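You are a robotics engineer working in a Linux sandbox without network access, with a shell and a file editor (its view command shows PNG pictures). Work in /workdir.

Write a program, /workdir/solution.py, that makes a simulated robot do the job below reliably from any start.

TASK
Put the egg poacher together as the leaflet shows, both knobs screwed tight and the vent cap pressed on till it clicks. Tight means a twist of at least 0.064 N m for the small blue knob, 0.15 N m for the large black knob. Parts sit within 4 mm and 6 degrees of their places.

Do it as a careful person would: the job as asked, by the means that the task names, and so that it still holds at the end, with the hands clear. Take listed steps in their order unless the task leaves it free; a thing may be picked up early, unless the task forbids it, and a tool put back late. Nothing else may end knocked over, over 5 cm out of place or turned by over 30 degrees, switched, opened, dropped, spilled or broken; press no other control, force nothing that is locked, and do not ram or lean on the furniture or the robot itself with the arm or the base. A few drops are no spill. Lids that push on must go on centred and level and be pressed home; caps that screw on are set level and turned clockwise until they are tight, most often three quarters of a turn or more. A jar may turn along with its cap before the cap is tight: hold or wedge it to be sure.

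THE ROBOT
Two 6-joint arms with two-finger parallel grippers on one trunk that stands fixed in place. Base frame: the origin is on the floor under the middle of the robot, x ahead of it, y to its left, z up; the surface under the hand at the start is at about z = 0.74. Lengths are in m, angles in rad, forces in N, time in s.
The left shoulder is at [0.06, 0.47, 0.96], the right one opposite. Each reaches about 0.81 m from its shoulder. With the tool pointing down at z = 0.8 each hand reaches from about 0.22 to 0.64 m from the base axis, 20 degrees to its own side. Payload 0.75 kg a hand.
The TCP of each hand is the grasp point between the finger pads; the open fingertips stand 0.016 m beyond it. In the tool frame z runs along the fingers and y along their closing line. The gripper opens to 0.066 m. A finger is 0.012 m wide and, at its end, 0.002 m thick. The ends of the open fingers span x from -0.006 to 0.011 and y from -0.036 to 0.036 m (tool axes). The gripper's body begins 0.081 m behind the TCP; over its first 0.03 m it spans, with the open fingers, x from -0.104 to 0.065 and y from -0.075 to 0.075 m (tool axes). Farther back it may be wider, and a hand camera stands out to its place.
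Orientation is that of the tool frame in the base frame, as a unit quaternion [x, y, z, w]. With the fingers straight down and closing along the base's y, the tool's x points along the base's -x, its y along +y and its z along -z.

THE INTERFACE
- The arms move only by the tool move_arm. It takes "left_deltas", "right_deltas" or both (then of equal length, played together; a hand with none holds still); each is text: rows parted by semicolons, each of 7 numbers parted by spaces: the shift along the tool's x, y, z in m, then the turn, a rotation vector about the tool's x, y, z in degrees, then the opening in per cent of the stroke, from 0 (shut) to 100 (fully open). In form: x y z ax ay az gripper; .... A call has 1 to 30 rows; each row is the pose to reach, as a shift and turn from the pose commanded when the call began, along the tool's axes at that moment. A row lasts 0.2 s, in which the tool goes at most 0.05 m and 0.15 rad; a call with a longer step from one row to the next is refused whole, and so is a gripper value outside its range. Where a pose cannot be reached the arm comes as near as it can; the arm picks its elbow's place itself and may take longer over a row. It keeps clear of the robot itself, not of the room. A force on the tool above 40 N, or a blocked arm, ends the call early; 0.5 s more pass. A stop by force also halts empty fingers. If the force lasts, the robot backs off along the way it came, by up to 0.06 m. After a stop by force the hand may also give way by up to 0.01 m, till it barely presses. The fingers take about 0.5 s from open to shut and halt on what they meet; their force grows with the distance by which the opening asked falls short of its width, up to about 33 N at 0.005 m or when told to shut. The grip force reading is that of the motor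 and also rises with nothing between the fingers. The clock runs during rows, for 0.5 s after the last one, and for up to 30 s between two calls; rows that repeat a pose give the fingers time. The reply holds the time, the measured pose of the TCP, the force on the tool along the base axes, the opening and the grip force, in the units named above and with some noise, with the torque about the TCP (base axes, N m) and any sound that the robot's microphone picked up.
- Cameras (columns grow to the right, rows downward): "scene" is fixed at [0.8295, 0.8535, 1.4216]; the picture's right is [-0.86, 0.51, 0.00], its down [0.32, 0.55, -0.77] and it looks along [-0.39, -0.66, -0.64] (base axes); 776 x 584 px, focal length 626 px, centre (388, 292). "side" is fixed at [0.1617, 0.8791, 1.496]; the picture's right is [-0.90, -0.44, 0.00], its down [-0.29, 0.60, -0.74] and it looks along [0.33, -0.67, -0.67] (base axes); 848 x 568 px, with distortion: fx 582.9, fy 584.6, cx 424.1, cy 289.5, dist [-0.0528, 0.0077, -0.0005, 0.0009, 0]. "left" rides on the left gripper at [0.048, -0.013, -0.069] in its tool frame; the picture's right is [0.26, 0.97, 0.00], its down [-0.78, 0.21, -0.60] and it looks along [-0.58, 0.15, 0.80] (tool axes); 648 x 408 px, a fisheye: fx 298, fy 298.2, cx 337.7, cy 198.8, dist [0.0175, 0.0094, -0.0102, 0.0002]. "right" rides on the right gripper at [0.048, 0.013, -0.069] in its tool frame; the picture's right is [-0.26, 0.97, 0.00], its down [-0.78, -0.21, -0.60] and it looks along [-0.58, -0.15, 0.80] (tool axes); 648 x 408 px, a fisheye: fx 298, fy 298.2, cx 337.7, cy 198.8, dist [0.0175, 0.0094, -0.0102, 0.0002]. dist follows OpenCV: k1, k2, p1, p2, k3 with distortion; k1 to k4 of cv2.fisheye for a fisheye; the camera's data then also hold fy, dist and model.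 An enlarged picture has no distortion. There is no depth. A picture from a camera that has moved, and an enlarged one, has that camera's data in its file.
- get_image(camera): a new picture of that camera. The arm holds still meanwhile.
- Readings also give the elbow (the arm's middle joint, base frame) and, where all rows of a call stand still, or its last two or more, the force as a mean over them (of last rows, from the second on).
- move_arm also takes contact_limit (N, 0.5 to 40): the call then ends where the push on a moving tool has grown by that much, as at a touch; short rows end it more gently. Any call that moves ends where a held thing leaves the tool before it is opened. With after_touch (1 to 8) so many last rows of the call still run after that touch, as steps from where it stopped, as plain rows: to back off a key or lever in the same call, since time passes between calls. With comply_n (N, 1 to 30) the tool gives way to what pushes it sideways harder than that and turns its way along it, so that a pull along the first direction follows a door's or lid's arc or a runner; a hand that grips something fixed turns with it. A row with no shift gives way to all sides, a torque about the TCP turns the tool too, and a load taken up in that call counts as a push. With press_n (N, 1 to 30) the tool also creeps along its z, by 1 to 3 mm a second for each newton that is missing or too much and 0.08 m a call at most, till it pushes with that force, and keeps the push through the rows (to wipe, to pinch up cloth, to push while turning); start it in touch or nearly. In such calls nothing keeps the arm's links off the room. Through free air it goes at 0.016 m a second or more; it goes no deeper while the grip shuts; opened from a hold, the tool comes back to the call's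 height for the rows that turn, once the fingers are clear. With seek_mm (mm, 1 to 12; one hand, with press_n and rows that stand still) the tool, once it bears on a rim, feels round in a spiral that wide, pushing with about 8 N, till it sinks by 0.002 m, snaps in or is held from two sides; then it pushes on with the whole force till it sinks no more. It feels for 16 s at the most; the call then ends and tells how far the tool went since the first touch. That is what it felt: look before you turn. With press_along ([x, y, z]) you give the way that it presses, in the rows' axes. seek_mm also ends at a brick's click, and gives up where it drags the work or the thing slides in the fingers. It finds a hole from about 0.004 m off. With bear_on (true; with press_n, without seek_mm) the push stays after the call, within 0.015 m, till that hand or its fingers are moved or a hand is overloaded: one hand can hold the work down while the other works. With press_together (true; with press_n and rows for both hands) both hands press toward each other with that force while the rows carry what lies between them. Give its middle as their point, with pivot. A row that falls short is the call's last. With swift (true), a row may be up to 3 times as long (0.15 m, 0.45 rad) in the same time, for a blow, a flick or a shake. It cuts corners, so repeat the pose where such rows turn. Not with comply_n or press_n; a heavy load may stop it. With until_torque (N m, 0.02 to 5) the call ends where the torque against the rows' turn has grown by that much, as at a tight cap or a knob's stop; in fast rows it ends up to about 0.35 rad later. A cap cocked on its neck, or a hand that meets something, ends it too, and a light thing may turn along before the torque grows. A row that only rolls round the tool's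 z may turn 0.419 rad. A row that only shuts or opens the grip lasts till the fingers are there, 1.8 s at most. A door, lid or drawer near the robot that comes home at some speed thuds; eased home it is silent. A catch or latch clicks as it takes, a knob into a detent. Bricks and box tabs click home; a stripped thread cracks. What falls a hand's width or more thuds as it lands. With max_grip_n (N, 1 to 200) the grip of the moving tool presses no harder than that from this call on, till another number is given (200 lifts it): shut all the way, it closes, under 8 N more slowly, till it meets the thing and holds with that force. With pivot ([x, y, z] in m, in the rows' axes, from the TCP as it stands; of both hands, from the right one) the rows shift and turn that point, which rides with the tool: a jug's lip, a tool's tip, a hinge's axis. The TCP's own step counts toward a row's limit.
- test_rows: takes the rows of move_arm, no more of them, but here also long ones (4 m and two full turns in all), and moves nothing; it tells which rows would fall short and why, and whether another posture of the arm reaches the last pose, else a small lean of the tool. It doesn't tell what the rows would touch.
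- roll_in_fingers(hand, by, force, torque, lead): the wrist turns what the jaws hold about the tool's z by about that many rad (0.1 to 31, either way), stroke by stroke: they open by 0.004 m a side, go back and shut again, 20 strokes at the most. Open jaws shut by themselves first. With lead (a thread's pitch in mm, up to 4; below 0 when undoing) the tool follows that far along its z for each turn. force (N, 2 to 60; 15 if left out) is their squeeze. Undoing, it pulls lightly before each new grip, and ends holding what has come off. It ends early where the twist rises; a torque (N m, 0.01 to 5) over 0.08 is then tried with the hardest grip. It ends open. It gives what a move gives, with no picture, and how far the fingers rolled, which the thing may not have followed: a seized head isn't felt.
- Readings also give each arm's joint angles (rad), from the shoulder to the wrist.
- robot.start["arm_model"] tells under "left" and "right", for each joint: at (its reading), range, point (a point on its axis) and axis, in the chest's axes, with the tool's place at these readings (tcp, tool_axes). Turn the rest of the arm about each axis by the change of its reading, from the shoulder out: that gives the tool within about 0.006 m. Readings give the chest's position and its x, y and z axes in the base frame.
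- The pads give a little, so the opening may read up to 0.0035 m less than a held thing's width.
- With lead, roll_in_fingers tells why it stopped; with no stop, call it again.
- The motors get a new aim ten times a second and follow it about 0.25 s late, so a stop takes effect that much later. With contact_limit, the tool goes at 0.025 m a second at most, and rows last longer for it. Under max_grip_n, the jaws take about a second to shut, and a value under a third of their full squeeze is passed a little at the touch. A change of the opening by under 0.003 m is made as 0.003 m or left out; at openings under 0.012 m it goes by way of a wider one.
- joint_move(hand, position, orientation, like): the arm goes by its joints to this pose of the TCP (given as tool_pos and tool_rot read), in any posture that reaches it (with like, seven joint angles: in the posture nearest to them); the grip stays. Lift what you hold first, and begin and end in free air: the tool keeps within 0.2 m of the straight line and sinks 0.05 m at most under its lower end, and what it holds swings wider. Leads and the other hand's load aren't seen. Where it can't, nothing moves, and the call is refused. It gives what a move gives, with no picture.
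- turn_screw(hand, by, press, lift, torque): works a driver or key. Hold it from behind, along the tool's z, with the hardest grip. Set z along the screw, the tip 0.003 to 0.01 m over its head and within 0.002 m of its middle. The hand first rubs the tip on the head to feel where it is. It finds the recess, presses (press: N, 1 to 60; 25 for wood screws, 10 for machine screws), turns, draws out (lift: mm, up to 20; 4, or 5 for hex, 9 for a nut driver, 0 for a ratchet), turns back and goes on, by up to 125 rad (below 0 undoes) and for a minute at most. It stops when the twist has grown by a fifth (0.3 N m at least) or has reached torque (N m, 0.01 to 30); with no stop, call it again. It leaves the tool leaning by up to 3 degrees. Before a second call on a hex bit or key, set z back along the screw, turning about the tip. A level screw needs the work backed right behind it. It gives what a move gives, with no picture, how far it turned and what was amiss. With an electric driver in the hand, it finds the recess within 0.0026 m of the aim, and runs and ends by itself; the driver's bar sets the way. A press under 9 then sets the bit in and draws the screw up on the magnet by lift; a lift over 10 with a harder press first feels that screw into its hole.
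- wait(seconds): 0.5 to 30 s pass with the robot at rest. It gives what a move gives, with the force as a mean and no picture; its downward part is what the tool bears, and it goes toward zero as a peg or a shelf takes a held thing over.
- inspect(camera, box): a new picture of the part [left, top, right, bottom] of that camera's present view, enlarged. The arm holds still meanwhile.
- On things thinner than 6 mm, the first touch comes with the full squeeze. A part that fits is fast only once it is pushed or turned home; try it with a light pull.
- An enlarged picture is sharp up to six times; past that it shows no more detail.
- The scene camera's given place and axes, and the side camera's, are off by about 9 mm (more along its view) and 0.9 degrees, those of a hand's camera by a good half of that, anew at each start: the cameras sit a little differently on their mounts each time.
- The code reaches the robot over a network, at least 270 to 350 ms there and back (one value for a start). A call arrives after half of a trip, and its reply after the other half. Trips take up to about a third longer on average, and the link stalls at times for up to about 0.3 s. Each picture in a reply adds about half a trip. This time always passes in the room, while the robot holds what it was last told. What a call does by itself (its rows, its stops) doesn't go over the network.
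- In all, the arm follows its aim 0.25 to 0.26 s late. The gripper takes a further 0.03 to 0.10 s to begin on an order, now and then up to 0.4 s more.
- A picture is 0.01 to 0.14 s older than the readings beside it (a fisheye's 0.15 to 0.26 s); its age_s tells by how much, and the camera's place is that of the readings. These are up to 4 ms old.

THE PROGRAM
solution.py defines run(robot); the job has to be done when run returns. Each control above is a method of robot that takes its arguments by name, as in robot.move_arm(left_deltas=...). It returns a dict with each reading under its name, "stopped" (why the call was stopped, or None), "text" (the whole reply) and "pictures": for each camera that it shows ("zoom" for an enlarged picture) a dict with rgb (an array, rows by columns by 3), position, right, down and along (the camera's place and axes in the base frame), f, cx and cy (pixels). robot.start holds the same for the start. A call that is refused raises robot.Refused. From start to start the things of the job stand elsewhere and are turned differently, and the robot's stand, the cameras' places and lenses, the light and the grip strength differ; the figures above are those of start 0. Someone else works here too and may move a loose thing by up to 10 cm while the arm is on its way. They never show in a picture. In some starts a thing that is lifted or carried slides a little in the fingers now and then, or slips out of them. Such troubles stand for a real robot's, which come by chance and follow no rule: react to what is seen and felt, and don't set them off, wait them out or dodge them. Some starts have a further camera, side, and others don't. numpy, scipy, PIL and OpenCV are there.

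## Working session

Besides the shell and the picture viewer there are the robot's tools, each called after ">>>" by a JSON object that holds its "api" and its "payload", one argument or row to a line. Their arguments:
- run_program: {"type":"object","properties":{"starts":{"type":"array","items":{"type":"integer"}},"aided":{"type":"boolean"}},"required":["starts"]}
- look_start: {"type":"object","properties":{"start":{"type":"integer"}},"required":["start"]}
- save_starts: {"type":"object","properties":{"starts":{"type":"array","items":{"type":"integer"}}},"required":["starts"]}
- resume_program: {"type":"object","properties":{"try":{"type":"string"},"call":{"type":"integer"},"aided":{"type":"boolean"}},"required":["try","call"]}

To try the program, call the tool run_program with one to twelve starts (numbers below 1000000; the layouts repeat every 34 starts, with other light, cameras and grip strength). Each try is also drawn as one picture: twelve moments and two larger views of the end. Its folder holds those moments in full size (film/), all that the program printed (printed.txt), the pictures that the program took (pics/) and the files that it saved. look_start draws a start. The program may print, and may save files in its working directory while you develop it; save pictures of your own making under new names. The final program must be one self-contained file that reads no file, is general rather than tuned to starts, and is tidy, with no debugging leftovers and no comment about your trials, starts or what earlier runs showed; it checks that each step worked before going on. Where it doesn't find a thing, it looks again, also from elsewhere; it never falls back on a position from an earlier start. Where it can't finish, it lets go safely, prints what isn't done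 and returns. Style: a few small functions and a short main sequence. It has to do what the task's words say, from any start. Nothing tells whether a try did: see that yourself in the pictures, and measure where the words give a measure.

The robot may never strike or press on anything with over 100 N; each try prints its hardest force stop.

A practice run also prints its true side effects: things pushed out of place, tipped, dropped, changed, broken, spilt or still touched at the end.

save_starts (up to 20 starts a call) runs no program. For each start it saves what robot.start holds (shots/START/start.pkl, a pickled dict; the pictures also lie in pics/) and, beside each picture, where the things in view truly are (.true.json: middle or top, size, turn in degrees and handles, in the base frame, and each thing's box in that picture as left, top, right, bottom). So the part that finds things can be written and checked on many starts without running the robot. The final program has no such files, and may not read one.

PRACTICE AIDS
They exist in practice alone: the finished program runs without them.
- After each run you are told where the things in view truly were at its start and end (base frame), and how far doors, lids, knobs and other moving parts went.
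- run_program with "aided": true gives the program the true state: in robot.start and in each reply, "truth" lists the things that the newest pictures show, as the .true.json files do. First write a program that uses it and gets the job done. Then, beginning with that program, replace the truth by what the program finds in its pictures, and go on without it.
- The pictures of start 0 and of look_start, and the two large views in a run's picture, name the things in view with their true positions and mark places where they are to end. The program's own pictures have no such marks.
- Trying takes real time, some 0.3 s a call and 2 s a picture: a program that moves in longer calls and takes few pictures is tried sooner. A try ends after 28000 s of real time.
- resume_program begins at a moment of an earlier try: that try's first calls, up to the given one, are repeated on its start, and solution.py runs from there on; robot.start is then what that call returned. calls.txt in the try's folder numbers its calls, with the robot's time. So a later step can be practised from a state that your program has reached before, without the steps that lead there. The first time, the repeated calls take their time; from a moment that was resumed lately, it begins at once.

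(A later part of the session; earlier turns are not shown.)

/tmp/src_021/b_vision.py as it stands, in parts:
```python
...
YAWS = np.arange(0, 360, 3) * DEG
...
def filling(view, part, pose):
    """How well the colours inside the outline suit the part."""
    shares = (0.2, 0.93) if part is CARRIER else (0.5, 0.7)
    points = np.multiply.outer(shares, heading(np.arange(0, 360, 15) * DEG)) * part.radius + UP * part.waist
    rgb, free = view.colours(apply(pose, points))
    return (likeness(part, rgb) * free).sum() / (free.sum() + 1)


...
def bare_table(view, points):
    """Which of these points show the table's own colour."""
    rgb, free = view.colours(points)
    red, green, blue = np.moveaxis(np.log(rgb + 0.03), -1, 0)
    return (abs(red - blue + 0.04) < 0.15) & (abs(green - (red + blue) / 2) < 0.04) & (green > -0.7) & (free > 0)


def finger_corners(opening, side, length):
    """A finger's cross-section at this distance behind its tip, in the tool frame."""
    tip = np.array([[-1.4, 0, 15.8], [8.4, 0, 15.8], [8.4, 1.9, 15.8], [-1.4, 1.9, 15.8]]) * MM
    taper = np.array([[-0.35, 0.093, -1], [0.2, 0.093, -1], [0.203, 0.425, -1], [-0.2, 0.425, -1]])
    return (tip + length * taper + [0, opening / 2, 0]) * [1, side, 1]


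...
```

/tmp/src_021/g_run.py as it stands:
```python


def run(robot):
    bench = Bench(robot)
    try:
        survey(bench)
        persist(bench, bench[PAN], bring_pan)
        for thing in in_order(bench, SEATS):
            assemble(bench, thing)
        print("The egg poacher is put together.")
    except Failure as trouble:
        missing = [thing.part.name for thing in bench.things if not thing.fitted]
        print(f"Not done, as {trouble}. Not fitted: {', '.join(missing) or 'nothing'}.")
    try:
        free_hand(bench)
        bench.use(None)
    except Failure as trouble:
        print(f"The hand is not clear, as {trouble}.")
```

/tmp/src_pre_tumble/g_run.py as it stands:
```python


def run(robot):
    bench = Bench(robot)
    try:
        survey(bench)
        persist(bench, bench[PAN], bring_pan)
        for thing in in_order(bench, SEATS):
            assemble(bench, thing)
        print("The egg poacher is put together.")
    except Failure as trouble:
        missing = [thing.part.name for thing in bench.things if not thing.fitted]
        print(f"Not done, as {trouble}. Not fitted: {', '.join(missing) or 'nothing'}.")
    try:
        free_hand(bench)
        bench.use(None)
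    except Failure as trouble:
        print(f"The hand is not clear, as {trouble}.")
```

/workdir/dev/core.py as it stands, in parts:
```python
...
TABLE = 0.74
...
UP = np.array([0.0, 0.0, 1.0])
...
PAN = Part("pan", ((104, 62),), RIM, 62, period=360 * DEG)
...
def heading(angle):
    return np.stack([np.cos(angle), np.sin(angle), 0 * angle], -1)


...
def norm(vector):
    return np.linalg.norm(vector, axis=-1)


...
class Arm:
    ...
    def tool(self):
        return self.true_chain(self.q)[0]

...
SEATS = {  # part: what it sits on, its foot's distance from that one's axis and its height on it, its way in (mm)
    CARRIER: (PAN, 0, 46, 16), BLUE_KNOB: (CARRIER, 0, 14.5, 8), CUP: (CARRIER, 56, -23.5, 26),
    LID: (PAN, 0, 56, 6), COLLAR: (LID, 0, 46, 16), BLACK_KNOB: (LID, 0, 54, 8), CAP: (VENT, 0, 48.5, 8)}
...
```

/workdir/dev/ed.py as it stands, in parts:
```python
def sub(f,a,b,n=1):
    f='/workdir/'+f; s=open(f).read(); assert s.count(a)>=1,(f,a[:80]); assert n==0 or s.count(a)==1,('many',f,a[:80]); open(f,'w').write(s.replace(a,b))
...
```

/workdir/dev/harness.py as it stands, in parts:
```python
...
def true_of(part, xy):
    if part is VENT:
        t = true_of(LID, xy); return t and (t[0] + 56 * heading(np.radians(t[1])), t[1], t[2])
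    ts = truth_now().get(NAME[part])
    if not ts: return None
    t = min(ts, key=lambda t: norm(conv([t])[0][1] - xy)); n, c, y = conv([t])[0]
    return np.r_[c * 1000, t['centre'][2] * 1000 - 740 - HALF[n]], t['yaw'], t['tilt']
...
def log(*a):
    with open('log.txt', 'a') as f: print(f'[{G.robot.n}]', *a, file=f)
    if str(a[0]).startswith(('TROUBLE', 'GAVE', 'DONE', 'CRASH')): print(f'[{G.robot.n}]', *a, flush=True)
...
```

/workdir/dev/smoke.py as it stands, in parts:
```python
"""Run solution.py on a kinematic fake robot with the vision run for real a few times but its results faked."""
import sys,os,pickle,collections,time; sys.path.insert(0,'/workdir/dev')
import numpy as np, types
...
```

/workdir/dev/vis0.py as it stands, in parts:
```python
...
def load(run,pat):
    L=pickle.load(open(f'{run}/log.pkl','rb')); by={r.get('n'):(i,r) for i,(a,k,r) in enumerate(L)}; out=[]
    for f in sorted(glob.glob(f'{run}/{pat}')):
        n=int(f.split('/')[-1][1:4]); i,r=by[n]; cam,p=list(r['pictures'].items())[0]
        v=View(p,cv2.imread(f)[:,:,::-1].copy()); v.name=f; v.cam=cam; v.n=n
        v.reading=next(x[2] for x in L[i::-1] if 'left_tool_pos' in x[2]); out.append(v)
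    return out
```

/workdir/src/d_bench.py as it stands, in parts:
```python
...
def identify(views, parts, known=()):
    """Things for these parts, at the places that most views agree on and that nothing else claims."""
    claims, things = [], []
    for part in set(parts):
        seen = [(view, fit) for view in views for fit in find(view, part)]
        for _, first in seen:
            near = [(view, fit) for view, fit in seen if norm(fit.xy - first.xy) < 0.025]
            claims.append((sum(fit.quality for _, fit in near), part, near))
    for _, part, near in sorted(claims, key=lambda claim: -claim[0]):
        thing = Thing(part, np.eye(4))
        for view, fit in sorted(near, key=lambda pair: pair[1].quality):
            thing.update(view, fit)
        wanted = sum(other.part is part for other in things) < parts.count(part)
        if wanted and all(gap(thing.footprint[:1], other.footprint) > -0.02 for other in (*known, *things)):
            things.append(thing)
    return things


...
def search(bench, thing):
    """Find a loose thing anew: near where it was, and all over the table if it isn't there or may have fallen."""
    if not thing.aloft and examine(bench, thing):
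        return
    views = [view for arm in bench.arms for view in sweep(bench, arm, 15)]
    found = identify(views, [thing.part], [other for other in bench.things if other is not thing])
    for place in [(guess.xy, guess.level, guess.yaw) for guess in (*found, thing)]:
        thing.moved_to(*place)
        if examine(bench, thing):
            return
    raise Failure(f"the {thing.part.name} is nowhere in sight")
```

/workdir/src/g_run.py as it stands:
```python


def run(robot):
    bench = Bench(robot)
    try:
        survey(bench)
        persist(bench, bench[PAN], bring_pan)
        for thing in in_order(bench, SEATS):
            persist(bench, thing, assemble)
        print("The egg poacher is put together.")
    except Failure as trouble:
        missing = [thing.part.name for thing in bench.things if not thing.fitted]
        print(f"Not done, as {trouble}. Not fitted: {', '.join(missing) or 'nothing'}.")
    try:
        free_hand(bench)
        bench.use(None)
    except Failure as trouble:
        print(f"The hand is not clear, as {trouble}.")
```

```bash
cd /workdir; export OMP_NUM_THREADS=1; cat > /tmp/fix22b.py <<'EOF'
import sys; sys.path.insert(0,'/workdir/dev')
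from ed import *
B='src/b_vision.py'; D='src/d_bench.py'
sub(B,'''def finger_corners(''','''def credit(view, part, fit):
    """How much a fit counts, by its outline, its colours and the bare table round it."""
    around = np.r_[fit.xy, TABLE] + np.multiply.outer(part.radius + np.array([0.008, 0.018]), heading(YAWS[::5]))
    return fit.quality * filling(view, part, fit.pose) * (0.1 + bare_table(view, around).mean())


def finger_corners(''')
sub(D,'claims.append((sum(fit.quality for _, fit in near), part, near))','claims.append((sum(credit(view, part, fit) for view, fit in near), part, near))')
sub(D,'found = identify(views, [thing.part], ','found = identify(views, [thing.part] * 2, ')
EOF
python3 /tmp/fix22b.py; bash dev/build.sh; python3 /tmp/sv.py runs/021_start140 runs/020_start111 runs/009_start33; cat dev/smoke.py; cat dev/mock.py
```

```text
140 11 black 5 blue 3 cap 6 carrier 4/-0(2.27) collar 5 cup 3/0(0.72) cup 3/1(1.51) cup 4/-0(0.66) cup 4/-1(1.46) lid 5/-0(2.45) pan 5/-0(0.99)
111 11 black 3 blue 4 cap 4 carrier 4/0(2.80) collar 4 cup 4/-1(1.09) cup 4/0(0.49) cup 5/-0(0.81) cup 5/-1(0.87) lid 3/0(2.55) pan 4/0(0.99)
33 11 black 1 blue 4 cap 3 carrier 6/-0(2.24) collar 4 cup 3/0(2.36) cup 4/-0(0.92) cup 4/0(0.74) cup 6/0(0.72) lid 3/-0(1.20) pan 2/-0(0.89)
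"""Run solution.py on a kinematic fake robot with the vision run for real a few times but its results faked."""
import sys,os,pickle,collections,time; sys.path.insert(0,'/workdir/dev')
import numpy as np, types
from layouts import layout
S=types.ModuleType('S'); sys.modules['S']=S; exec(compile(open('/workdir/solution.py').read(),'solution.py','exec'),S.__dict__)
os.makedirs('/tmp/smoke',exist_ok=True); os.chdir('/tmp/smoke'); open('log.txt','w').close()
i=int(sys.argv[1]); start=pickle.load(open(f'/workdir/shots/{i}/start.pkl','rb'))
import glob; L=pickle.load(open(sorted(glob.glob(f'/workdir/runs/018_start{i}/log.pkl'))[0],'rb')); start['truth']=L[0][2]['truth']
P=dict(pan=S.PAN,carrier=S.CARRIER,lid=S.LID,cup=S.CUP,collar=S.COLLAR,blue=S.BLUE_KNOB,black=S.BLACK_KNOB,cap=S.CAP)
B=[]; _init=S.Bench.__init__
def init(s,r): _init(s,r); B.append(s)
S.Bench.__init__=init
class Robot:
    class Refused(Exception): pass
    def __init__(s): s.start=start; s.now={k:v for k,v in start.items() if k!='pictures'}; s.turns=0; s.bears=0; s.t=0
    def move_arm(s,**k):
        h='left' if 'left_deltas' in k else 'right'; a=getattr(B[0],h); rows=np.array([r.split() for r in k[h+'_deltas'].split(';')],float); assert len(rows)<=30 and (rows[:,6]>=0).all() and (rows[:,6]<=100.001).all()
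        d=np.diff(np.vstack([np.zeros(7),rows]),axis=0); m=3 if k.get('swift') else 1; assert S.norm(d[:,:3]).max()<.05*m
        q=a.q; half=a.play(a.wanted[-1])/2
        for c in a.wanted: c=2*c-a.holding(c)+a.sag+.003; q=c-np.clip(c-q,-half,half)
        if getattr(a,'stiff',0): q=np.r_[a.q[:5],q[5]]
        J=np.zeros(7); J[S.JOINTS]=q; w=rows[-1,6]/100*S.STROKE
        if w==0: w=0 if len(rows)==1 and getattr(s,'dropped',0) else S.GRIPS[a.load.part][1]*1e-3 if a.load else .036
        s.dropped=len(rows)==3 and rows[0,6]>0 and not rows[:,:6].any()
        s.t+=.2*len(rows)+.85; stop=None
        if 'until_torque' in k: s.turns+=1; stop='torque' if s.turns%10 in(9,0) else None
        s.now.update({h+'_joint angles':J,h+'_tool_pos':a.chain(q)[0][:3,3],h+'_opening':w,'stopped':stop,'text':'','heard':'snap' if a.stiff>22 else '','time_s':s.t}); return dict(s.now)
    def get_image(s,camera):
        a=getattr(B[0],camera); c=a.chain(a.q)[0]@a.stated_mount; p=dict(start['pictures'][camera]); p.update(position=c[:3,3],right=c[:3,0],down=c[:3,1],along=c[:3,2])
        return {'pictures':{camera:p},'truth':start['truth']}
    def wait(s,seconds): return dict(s.now)
_send=S.Arm.send
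def send(a,commands,*x,**k): a.wanted=np.array(commands); return _send(a,commands,*x,**k)
S.Arm.send=send; _bear=S.Arm.bear
def bear(a,n): a.stiff=n; return _bear(a,n)
S.Arm.bear=bear; S.Arm.stiff=0; _fo=S.Arm.follow
def follow(a,*x,**k): a.stiff=0; return _fo(a,*x,**k)
S.Arm.follow=follow
count=collections.Counter()
def fake(name,result,key=lambda *a,**k:0,times=1):
    real=getattr(S,name)
    def f(*a,**k):
        tag=(name,sys._getframe(1).f_code.co_name,key(*a,**k)); count[tag]+=1
        if count[tag]<=times: real(*a,**k)
        r=result(*a,**k)
        if name=='fit_edges' and hasattr(S,'remember'): S.remember(r)
        return r
    setattr(S,name,f)
true=lambda:[S.Thing(P[n],S.upright(c,S.TABLE,y)) for n,c,y in layout(i) if n in P]
mk=lambda pose:S.Fit(pose.copy(),np.eye(6)*1e-6,1,.8,.2)
fake('fit_edges',lambda v,m,g,*a,**k:mk(g),times=4)
fake('find',lambda v,part,box=S.AREA,height=S.TABLE,*a,**k:[mk(t.pose) for t in (B[0].things or true()) if t.part is part and (t.xy>box[0]).all() and (t.xy<box[1]).all()],lambda v,part,*a,**k:part.name)
fake('yaw_votes',lambda *a:np.zeros(len(S.YAWS)),lambda v,part,o:part.name)
fake('identify',lambda *a:true())
g=np.stack(np.meshgrid(*(np.arange(*s,.01) for s in S.AREA.T),indexing='ij'),-1).reshape(-1,2)
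fake('map_table',lambda *a:(g,np.minimum(g[:,0]-.195,.72-g[:,0])))
fake('candidates',lambda v,part,box,h:[box.mean(0)]); fake('filling',lambda *a:1); R=np.random.default_rng(0); fake('end_vote',lambda v,part,pose:R.uniform(-1,1)+(3 if pose[2,2]>.9 and R.random()<.2 else 0))
if len(sys.argv)>2: S.which=lambda r:int(sys.argv[2])
S.cv2=types.SimpleNamespace(**{**{k:getattr(S.cv2,k) for k in dir(S.cv2)},'imwrite':lambda *a:0})
t=time.time(); r=Robot(); S.run(r); print('smoke ended, robot time %.0f, cpu %.0f'%(r.t,time.time()-t))
"""Kinematic dry run of the planning on all layouts: python3 dev/mock.py [starts]"""
import sys,time,traceback; sys.path.insert(0,'/workdir/dev')
import core; from tv import *; import plot
N={v:k for k,v in P.items()}
class W: pass
def setup(i,jitter=0):
    b=Bench(Fake(i%34)); rng=np.random.default_rng(i); W.rows=0; W.calls=0; W.looks=0; W.log=[]; W.b=b; W.minclear=(1,'')
    b.things=[Thing(P[n],upright(c,TABLE,y)) for n,c,y in layout(i) if n in P]
    for part in LARGE+SMALL:
        if not any(t.part is part for t in b.things): b.things.append(Thing(part,upright((.3,-.6+.06*SMALL.index(part)),TABLE)))
    for k in range(jitter):
        t=b.things[rng.integers(len(b.things))]
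        for _ in range(50):
            old=t.pose; t.pose=upright(t.xy+heading(rng.uniform(0,7))[:2]*rng.uniform(.03,.1),TABLE,t.yaw)
            if gap(t.footprint,b.footprints(t))>.005 and t.xy[0]-t.part.radius>.2 and t.xy[0]+t.part.radius<(.72 if t.xy[1]>-.1 else .8) and min(norm(t.xy-a.shoulder[:2]) for a in b.arms)<max(.68,min(norm(old[:2,3]-a.shoulder[:2]) for a in b.arms)): break
            t.pose=old
    g=np.stack(np.meshgrid(*(np.arange(*s,.01) for s in AREA.T),indexing='ij'),-1).reshape(-1,2); ys=np.vstack([t.footprint for t in b.things])
    b.places=g; b.room=np.minimum.reduce([g[:,0]-.195,.72-g[:,0]+.08*(g[:,1]<-.15),(ys[:,1]+ys[:,2]).max()+.03-g[:,1],g[:,1]-(ys[:,1]-ys[:,2]).min()+.05])
    for a in b.arms: a.reading={'stopped':None,'text':'',a.name+'_opening':STROKE}; a.q=a.command=a.solve(overlook(a,*PARKING)); a.turned=0
    return b
def send(self,commands,opening=None,**o):
    assert len(commands)<=30; W.rows+=len(commands); W.calls+=1; self.asked=self.asked if opening is None else opening
    P_=[self.chain(c)[0] for c in [self.command]+list(commands)]
    for a,b in zip(P_,P_[1:]):
        t=twist_between(a,b); assert norm(t[:3])<.15 and norm(t[3:])<.45,t
        if self.load and self.load.part not in TWISTS and (norm(t[:3])>.048 or norm(t[3:])>.145): W.log.append('SWIFT%.3f/%.2f'%(norm(t[:3]),norm(t[3:])))
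    for c in commands:
        T=self.chain(c)[0]
        if self.load and (o.get('swift') or 0): W.log.append('SWIFT')
        if self.load and self.asked==0 and self.load.part is not PAN:
            pose=T@self.held
            for t in W.b.things:
                if t is not self.load and not t.fitted:
                    for x,y,r,top in t.footprint:
                        d=max(norm(pose[:2,3]-[x,y])-r-self.load.part.radius,pose[2,3]-top)
                        if d<W.minclear[0]: W.minclear=(d,f'{self.load.part.name} vs {t.part.name}')
    self.q=self.command=commands[-1].copy(); self.sag=np.zeros(6)
    self.reading={'stopped':None,'text':'click',self.name+'_opening':max(self.asked,GRIPS[self.load.part][1]*MM if self.load else 0)}
    if self.asked==0 and not self.load and W.b.things[-1].part is VENT: self.heard='snap'
    if 'until_torque' in o:
        self.turned+=1
        if self.turned%10 in(9,0): self.reading['stopped']='torque'
Arm.holding=lambda s,q:q; Arm.play=lambda s,q:np.zeros(6); Arm.send=send; Arm.bear=lambda s,n:s.send([s.command]*2); Thing.vote=lambda *a:None; core.close_on=lambda a,p:a.grip(0)
class V:
    def hide_part(s,*a): pass
def look(s): W.looks+=1; return V()
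Arm.look=look; 
def _sight(b,a,t,v,slack,least=0):
    if not t.fitted and slack>.004:
        v=View.__new__(View); v.lens=a.robot.start['pictures'][a.name]; v.camera=a.camera(a.q)[0]
        u=v.pixels(apply(t.pose,t.part.radius*heading(YAWS)+t.part.waist*UP)); s=((u[:,1]>4)&(u[:,1]<404)&(u[:,0]>4)&(u[:,0]<644)).mean()
        if s<(.9 if t.part in SMALL else .55): W.log.append('EDGE:%s%.2f/%d'%(N[t.part],s,slack*1000))
    return True
core.sight=_sight; core.measure_load=lambda a,v:v
_pd=core.put_down
def pd(b,a):
    t=a.load; o=t.xy; lean=np.degrees(np.arccos(-a.tool[2,2])); _pd(b,a); W.log.append('%s:%s(%d)%dcm'%(a.name[0],'rim' if t.part is CUP and a.held[2,3]<.045 else N[t.part],lean,100*norm(t.xy-o)))
core.put_down=pd
_of=core.offer
def of(b,a):
    l0=np.degrees(np.arccos(min(1,-a.tool[2,2]))); s=_of(b,a); lean=np.degrees(np.arccos(min(1,-a.tool[2,2])))
    if max(l0,lean)>4 or (a.name=='right')!=(a.load.part in(LID,COLLAR,BLACK_KNOB,CAP)): W.log.append('>%s:%s(%d/%d)'%(a.name[0],N[a.load.part],l0,lean))
    return s
core.offer=of
def pr(*a):
    tb=traceback.extract_tb(sys.exc_info()[2]); W.log.append('['+a[0][17:]+' @'+'>'.join(f.name for f in tb[1:])+']')
core.print=pr
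if __name__=='__main__':
    ims=[]
    for i in map(int,sys.argv[1:]) if sys.argv[1:] else range(34):
        b=setup(i,0 if i<34 else 3); t0=time.time(); im=plot.base(str(i))
        for t in b.things: plot.draw(im,N[t.part],t.xy,t.yaw,1)
        try:
            persist(b,b[PAN],bring_pan)
            for t in b.things: plot.draw(im,N[t.part],t.xy,t.yaw)
            W.log.append('|')
            for t in in_order(b,SEATS): assemble(b,t)
        except Failure as e: W.log.append('FAIL '+str(e))
        except Exception as e: pr(' '*17+repr(e)[:80])
        print(i,' '.join(W.log),'| %ds %d looks cpu %.0f clear %.0f %s'%(W.rows*.2+W.calls*.85,W.looks,time.time()-t0,W.minclear[0]*1000,W.minclear[1]),flush=True); ims.append(im)
    cv2.imwrite('/tmp/lay.png',plot.grid(ims,5))
```

```bash
cd /workdir; export OMP_NUM_THREADS=1; sed -i 's/for t in in_order(b,SEATS): assemble(b,t)/for t in in_order(b,SEATS): persist(b,t,assemble)/' dev/mock.py; cat dev/mockall.sh; time bash dev/mockall.sh 0 > /tmp/mock0.txt; grep -c . /tmp/mock0.txt; grep '\[\|FAIL\|EDGE' /tmp/mock0.txt | cut -c1-250; bash dev/build.sh src/g_run.py dev/harness.py dev/x9.py; python3 dev/smoke.py 1 | tail -12
```

```text
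cd /workdir; export OMP_NUM_THREADS=1; a=${1:-0}
timeout 400 python3 dev/mock.py $(seq $((a+17)) $((a+33))) > /tmp/m2.txt 2>&1 &
timeout 400 python3 dev/mock.py $(seq $a $((a+16))) > /tmp/m1.txt 2>&1; wait; cat /tmp/m1.txt /tmp/m2.txt | sed 's/>l:cup(1) //g; s/ looks//' | cut -c1-${2:-300}
34
0 | [the blue knob doesn't go in. @assemble>install>set_in] l:blue(0)1cm [AttributeError("'V' object has no attribute 'pixels'") @persist>recover>search>examine>see_posture>candidates] | 218s 29 cpu 3 clear 26 carrier vs cup
1 l:blue(0)4cm | [the blue knob doesn't go in. @assemble>install>set_in] l:blue(0)0cm [AttributeError("'V' object has no attribute 'pixels'") @persist>recover>search>examine>see_posture>candidates] | 240s 34 cpu 3 clear 37 carrier vs cup
2 l:blue(0)15cm l:carrier(0)3cm | [the blue knob doesn't go in. @assemble>install>set_in] l:blue(0)0cm [AttributeError("'V' object has no attribute 'pixels'") @persist>recover>search>examine>see_posture>candidates] | 280s 39 cpu 3 clear 37 carrier vs
3 l:blue(0)11cm | [the blue knob doesn't go in. @assemble>install>set_in] l:blue(0)0cm [AttributeError("'V' object has no attribute 'pixels'") @persist>recover>search>examine>see_posture>candidates] | 253s 34 cpu 3 clear 30 carrier vs cup
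4 l:blue(0)15cm l:carrier(0)4cm | [the blue knob doesn't go in. @assemble>install>set_in] l:blue(0)0cm [AttributeError("'V' object has no attribute 'pixels'") @persist>recover>search>examine>see_posture>candidates] | 276s 39 cpu 3 clear 46 carrier vs
5 l:carrier(0)6cm | [the blue knob doesn't go in. @assemble>install>set_in] l:blue(0)1cm [AttributeError("'V' object has no attribute 'pixels'") @persist>recover>search>examine>see_posture>candidates] | 251s 34 cpu 3 clear 22 carrier vs cup
6 l:blue(0)20cm | [the blue knob doesn't go in. @assemble>install>set_in] l:blue(0)0cm [AttributeError("'V' object has no attribute 'pixels'") @persist>recover>search>examine>see_posture>candidates] | 252s 34 cpu 3 clear 45 blue knob vs carrier
7 l:carrier(0)3cm | [the blue knob doesn't go in. @assemble>install>set_in] l:blue(0)0cm [AttributeError("'V' object has no attribute 'pixels'") @persist>recover>search>examine>see_posture>candidates] | 252s 34 cpu 3 clear 23 carrier vs blue knob
8 l:blue(0)22cm | [the blue knob doesn't go in. @assemble>install>set_in] l:blue(0)0cm [AttributeError("'V' object has no attribute 'pixels'") @persist>recover>search>examine>see_posture>candidates] | 253s 34 cpu 3 clear 49 carrier vs blue knob
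9 | [the blue knob doesn't go in. @assemble>install>set_in] l:blue(0)0cm [AttributeError("'V' object has no attribute 'pixels'") @persist>recover>search>examine>see_posture>candidates] | 222s 29 cpu 3 clear 35 carrier vs cup
10 | l:blue(12)8cm [the blue knob doesn't go in. @assemble>install>set_in] l:blue(0)0cm [AttributeError("'V' object has no attribute 'pixels'") @persist>recover>search>examine>see_posture>candidates] | 244s 34 cpu 3 clear 48 carrier vs cup
11 | [the blue knob doesn't go in. @assemble>install>set_in] l:blue(0)1cm [AttributeError("'V' object has no attribute 'pixels'") @persist>recover>search>examine>see_posture>candidates] | 229s 29 cpu 3 clear 15 carrier vs cup
12 | >r:blue(0/0) >r:blue(0/0) >r:blue(0/0) [the blue knob doesn't go in. @assemble>install>set_in] r:blue(0)0cm [AttributeError("'V' object has no attribute 'pixels'") @persist>recover>search>examine>see_posture>candidates] | 230s 30 cpu 8 clear 46 
13 | >r:blue(0/0) >r:blue(0/0) >r:blue(0/0) [the blue knob doesn't go in. @assemble>install>set_in] r:blue(0)0cm [AttributeError("'V' object has no attribute 'pixels'") @persist>recover>search>examine>see_posture>candidates] | 230s 30 cpu 7 clear 41 
14 l:carrier(0)9cm | l:blue(8)7cm [the blue knob doesn't go in. @assemble>install>set_in] l:blue(0)0cm [AttributeError("'V' object has no attribute 'pixels'") @persist>recover>search>examine>see_posture>candidates] | 275s 39 cpu 5 clear 24 carrier vs
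15 r:collar(0)5cm l:carrier(0)6cm | l:blue(20)10cm [the blue knob doesn't go in. @assemble>install>set_in] l:blue(0)0cm [AttributeError("'V' object has no attribute 'pixels'") @persist>recover>search>examine>see_posture>candidates] | 308s 44 cpu 7 cl
16 l:blue(0)8cm | [the blue knob doesn't go in. @assemble>install>set_in] l:blue(0)0cm [AttributeError("'V' object has no attribute 'pixels'") @persist>recover>search>examine>see_posture>candidates] | 252s 34 cpu 4 clear 23 carrier vs cup
17 | l:blue(4)2cm [the blue knob doesn't go in. @assemble>install>set_in] l:blue(0)0cm [AttributeError("'V' object has no attribute 'pixels'") @persist>recover>search>examine>see_posture>candidates] | 242s 34 cpu 3 clear 23 carrier vs blue knob
18 l:blue(0)10cm | [the blue knob doesn't go in. @assemble>install>set_in] l:blue(0)0cm [AttributeError("'V' object has no attribute 'pixels'") @persist>recover>search>examine>see_posture>candidates] | 251s 34 cpu 3 clear 25 carrier vs cup
19 l:blue(0)13cm | [the blue knob doesn't go in. @assemble>install>set_in] l:blue(0)0cm [AttributeError("'V' object has no attribute 'pixels'") @persist>recover>search>examine>see_posture>candidates] | 244s 34 cpu 3 clear 45 carrier vs cup
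20 | [the blue knob doesn't go in. @assemble>install>set_in] l:blue(0)0cm [AttributeError("'V' object has no attribute 'pixels'") @persist>recover>search>examine>see_posture>candidates] | 217s 29 cpu 2 clear 57 carrier vs cup
21 l:cup(0)8cm l:carrier(16)12cm | [the blue knob doesn't go in. @assemble>install>set_in] l:blue(0)0cm [AttributeError("'V' object has no attribute 'pixels'") @persist>recover>search>examine>see_posture>candidates] | 277s 39 cpu 3 clear 20 carrier v
22 | [the blue knob doesn't go in. @assemble>install>set_in] l:blue(0)0cm [AttributeError("'V' object has no attribute 'pixels'") @persist>recover>search>examine>see_posture>candidates] | 217s 29 cpu 2 clear 29 carrier vs cup
23 l:cup(0)25cm l:cup(0)7cm l:carrier(16)8cm | >l:carrier(4/3) >r:blue(0/0) >r:blue(0/0) >r:blue(0/0) [the blue knob doesn't go in. @assemble>install>set_in] r:blue(0)1cm [AttributeError("'V' object has no attribute 'pixels'") @persist>recover>search
24 | [the blue knob doesn't go in. @assemble>install>set_in] l:blue(0)1cm [AttributeError("'V' object has no attribute 'pixels'") @persist>recover>search>examine>see_posture>candidates] | 226s 29 cpu 2 clear 29 carrier vs blue knob
25 l:blue(0)14cm l:carrier(0)3cm | [the blue knob doesn't go in. @assemble>install>set_in] l:blue(0)0cm [AttributeError("'V' object has no attribute 'pixels'") @persist>recover>search>examine>see_posture>candidates] | 275s 39 cpu 3 clear 43 carrier v
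26 r:blue(0)3cm l:cup(0)11cm l:carrier(0)4cm | >r:blue(0/0) >r:blue(0/0) >r:blue(0/0) [the blue knob doesn't go in. @assemble>install>set_in] r:blue(0)0cm [AttributeError("'V' object has no attribute 'pixels'") @persist>recover>search>examine>see_pos
27 l:cup(0)18cm l:carrier(0)4cm | >r:blue(0/0) >r:blue(0/0) >r:blue(0/0) [the blue knob doesn't go in. @assemble>install>set_in] r:blue(0)0cm [AttributeError("'V' object has no attribute 'pixels'") @persist>recover>search>examine>see_posture>candidat
28 l:blue(0)22cm | [the blue knob doesn't go in. @assemble>install>set_in] l:blue(0)0cm [AttributeError("'V' object has no attribute 'pixels'") @persist>recover>search>examine>see_posture>candidates] | 253s 34 cpu 4 clear 49 carrier vs blue knob
29 l:carrier(0)6cm | >r:blue(0/0) >r:blue(0/0) >r:blue(0/0) [the blue knob doesn't go in. @assemble>install>set_in] r:blue(0)2cm [AttributeError("'V' object has no attribute 'pixels'") @persist>recover>search>examine>see_posture>candidates] | 257s 35
30 r:blue(0)7cm l:carrier(0)7cm | >r:blue(0/0) >r:blue(0/0) >r:blue(0/0) [the blue knob doesn't go in. @assemble>install>set_in] r:blue(0)0cm [AttributeError("'V' object has no attribute 'pixels'") @persist>recover>search>examine>see_posture>candidat
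31 l:blue(0)9cm | [the blue knob doesn't go in. @assemble>install>set_in] l:blue(0)0cm [AttributeError("'V' object has no attribute 'pixels'") @persist>recover>search>examine>see_posture>candidates] | 252s 34 cpu 3 clear 40 carrier vs cup
32 r:lid(0)11cm | [the blue knob doesn't go in. @assemble>install>set_in] l:blue(0)1cm [AttributeError("'V' object has no attribute 'pixels'") @persist>recover>search>examine>see_posture>candidates] | 248s 34 cpu 3 clear 33 carrier vs blue knob
33 | [the blue knob doesn't go in. @assemble>install>set_in] l:blue(0)0cm [AttributeError("'V' object has no attribute 'pixels'") @persist>recover>search>examine>see_posture>candidates] | 223s 29 cpu 3 clear 32 carrier vs cup
The egg poacher is put together.
smoke ended, robot time 917, cpu 21
real	1m15.168s
user	2m17.591s
sys	0m3.944s
```

```bash
cd /workdir; export OMP_NUM_THREADS=1; sed -i 's/core.close_on=lambda a,p:a.grip(0)/core.close_on=lambda a,p:a.grip(0); core.on_stud=lambda *a:True/' dev/mock.py
cat >> dev/harness.py <<'EOF'
_on_stud = on_stud
def on_stud(bench, arm):
    seen, real = [], globals()['off']
    def spy(a, pose):
        r = real(a, pose); part = a.load.part
        t, b, p = (true_of(x, pose[:2, 3]) for x in (part, SEATS[part][0], PAN))
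        seen.append((r[:2] * 1000, t and b and t[0] - b[0] - SEATS[part][2] * UP, p and p[0][:2], a.tool[:2, 3] * 1000)); return r
    globals()['off'] = spy
    try: ok = _on_stud(bench, arm)
    finally: globals()['off'] = real
    log('ONSTUD', ok, *(f'bel {s[0]} true {s[1]} pan {s[2]} hand {s[3]} |' for s in seen))
    if not ok and all(s[1] is not None and norm(s[1][:2]) < 1.2 and s[1][2] < 7 for s in seen):
        log('OVERRIDE'); return True
    return ok
EOF
bash dev/mockall.sh 0 > /tmp/mock0.txt; grep -c . /tmp/mock0.txt; grep '\[\|FAIL\|EDGE' /tmp/mock0.txt | cut -c1-250; bash dev/build.sh src/g_run.py dev/harness.py dev/x9.py; python3 dev/smoke.py 1 | tail -12; grep ONSTUD /tmp/smoke/log.txt | cut -c1-200; rm -rf /tmp/src_022; cp -r src /tmp/src_022
```

```text
34
7 l:carrier(0)3cm | EDGE:cup0.88/30 EDGE:cup0.88/5 EDGE:cup0.88/30 EDGE:cup0.88/5 >l:cup(32/11) | 832s 87 cpu 18 clear 23 carrier vs blue knob
16 l:blue(0)8cm | EDGE:cup0.88/30 l:rim(40)22cm r:cap(28)13cm | 879s 97 cpu 16 clear 23 carrier vs cup
24 | EDGE:cup0.88/30 EDGE:cup0.88/5 l:rim(12)9cm EDGE:cup0.88/30 EDGE:cup0.88/5 >l:cup(24/12) | 828s 87 cpu 21 clear 29 carrier vs blue knob
26 r:blue(0)3cm l:cup(0)11cm l:carrier(0)4cm | >r:blue(0/0) l:rim(12)13cm EDGE:cup0.78/30 l:rim(40)22cm >r:cap(12/11) | 961s 109 cpu 23 clear 12 carrier vs cup
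The egg poacher is put together.
smoke ended, robot time 917, cpu 29
[120] ONSTUD True bel [-0.2  0.1] true [-250.  -199.   -14.8] pan [501.3  51.2] hand [320.  30.] | bel [-0.2  0.1] true [-250.  -199.   -14.8] pan [501.3  51.2] hand [320.  30.] |
[413] ONSTUD True bel [ 0.1 -0.2] true [-105.  -262.   -54.5] pan [501.3  51.2] hand [320.1  29.8] | bel [ 0.1 -0.2] true [-105.  -262.   -54.5] pan [501.3  51.2] hand [320.1  29.8] |
```

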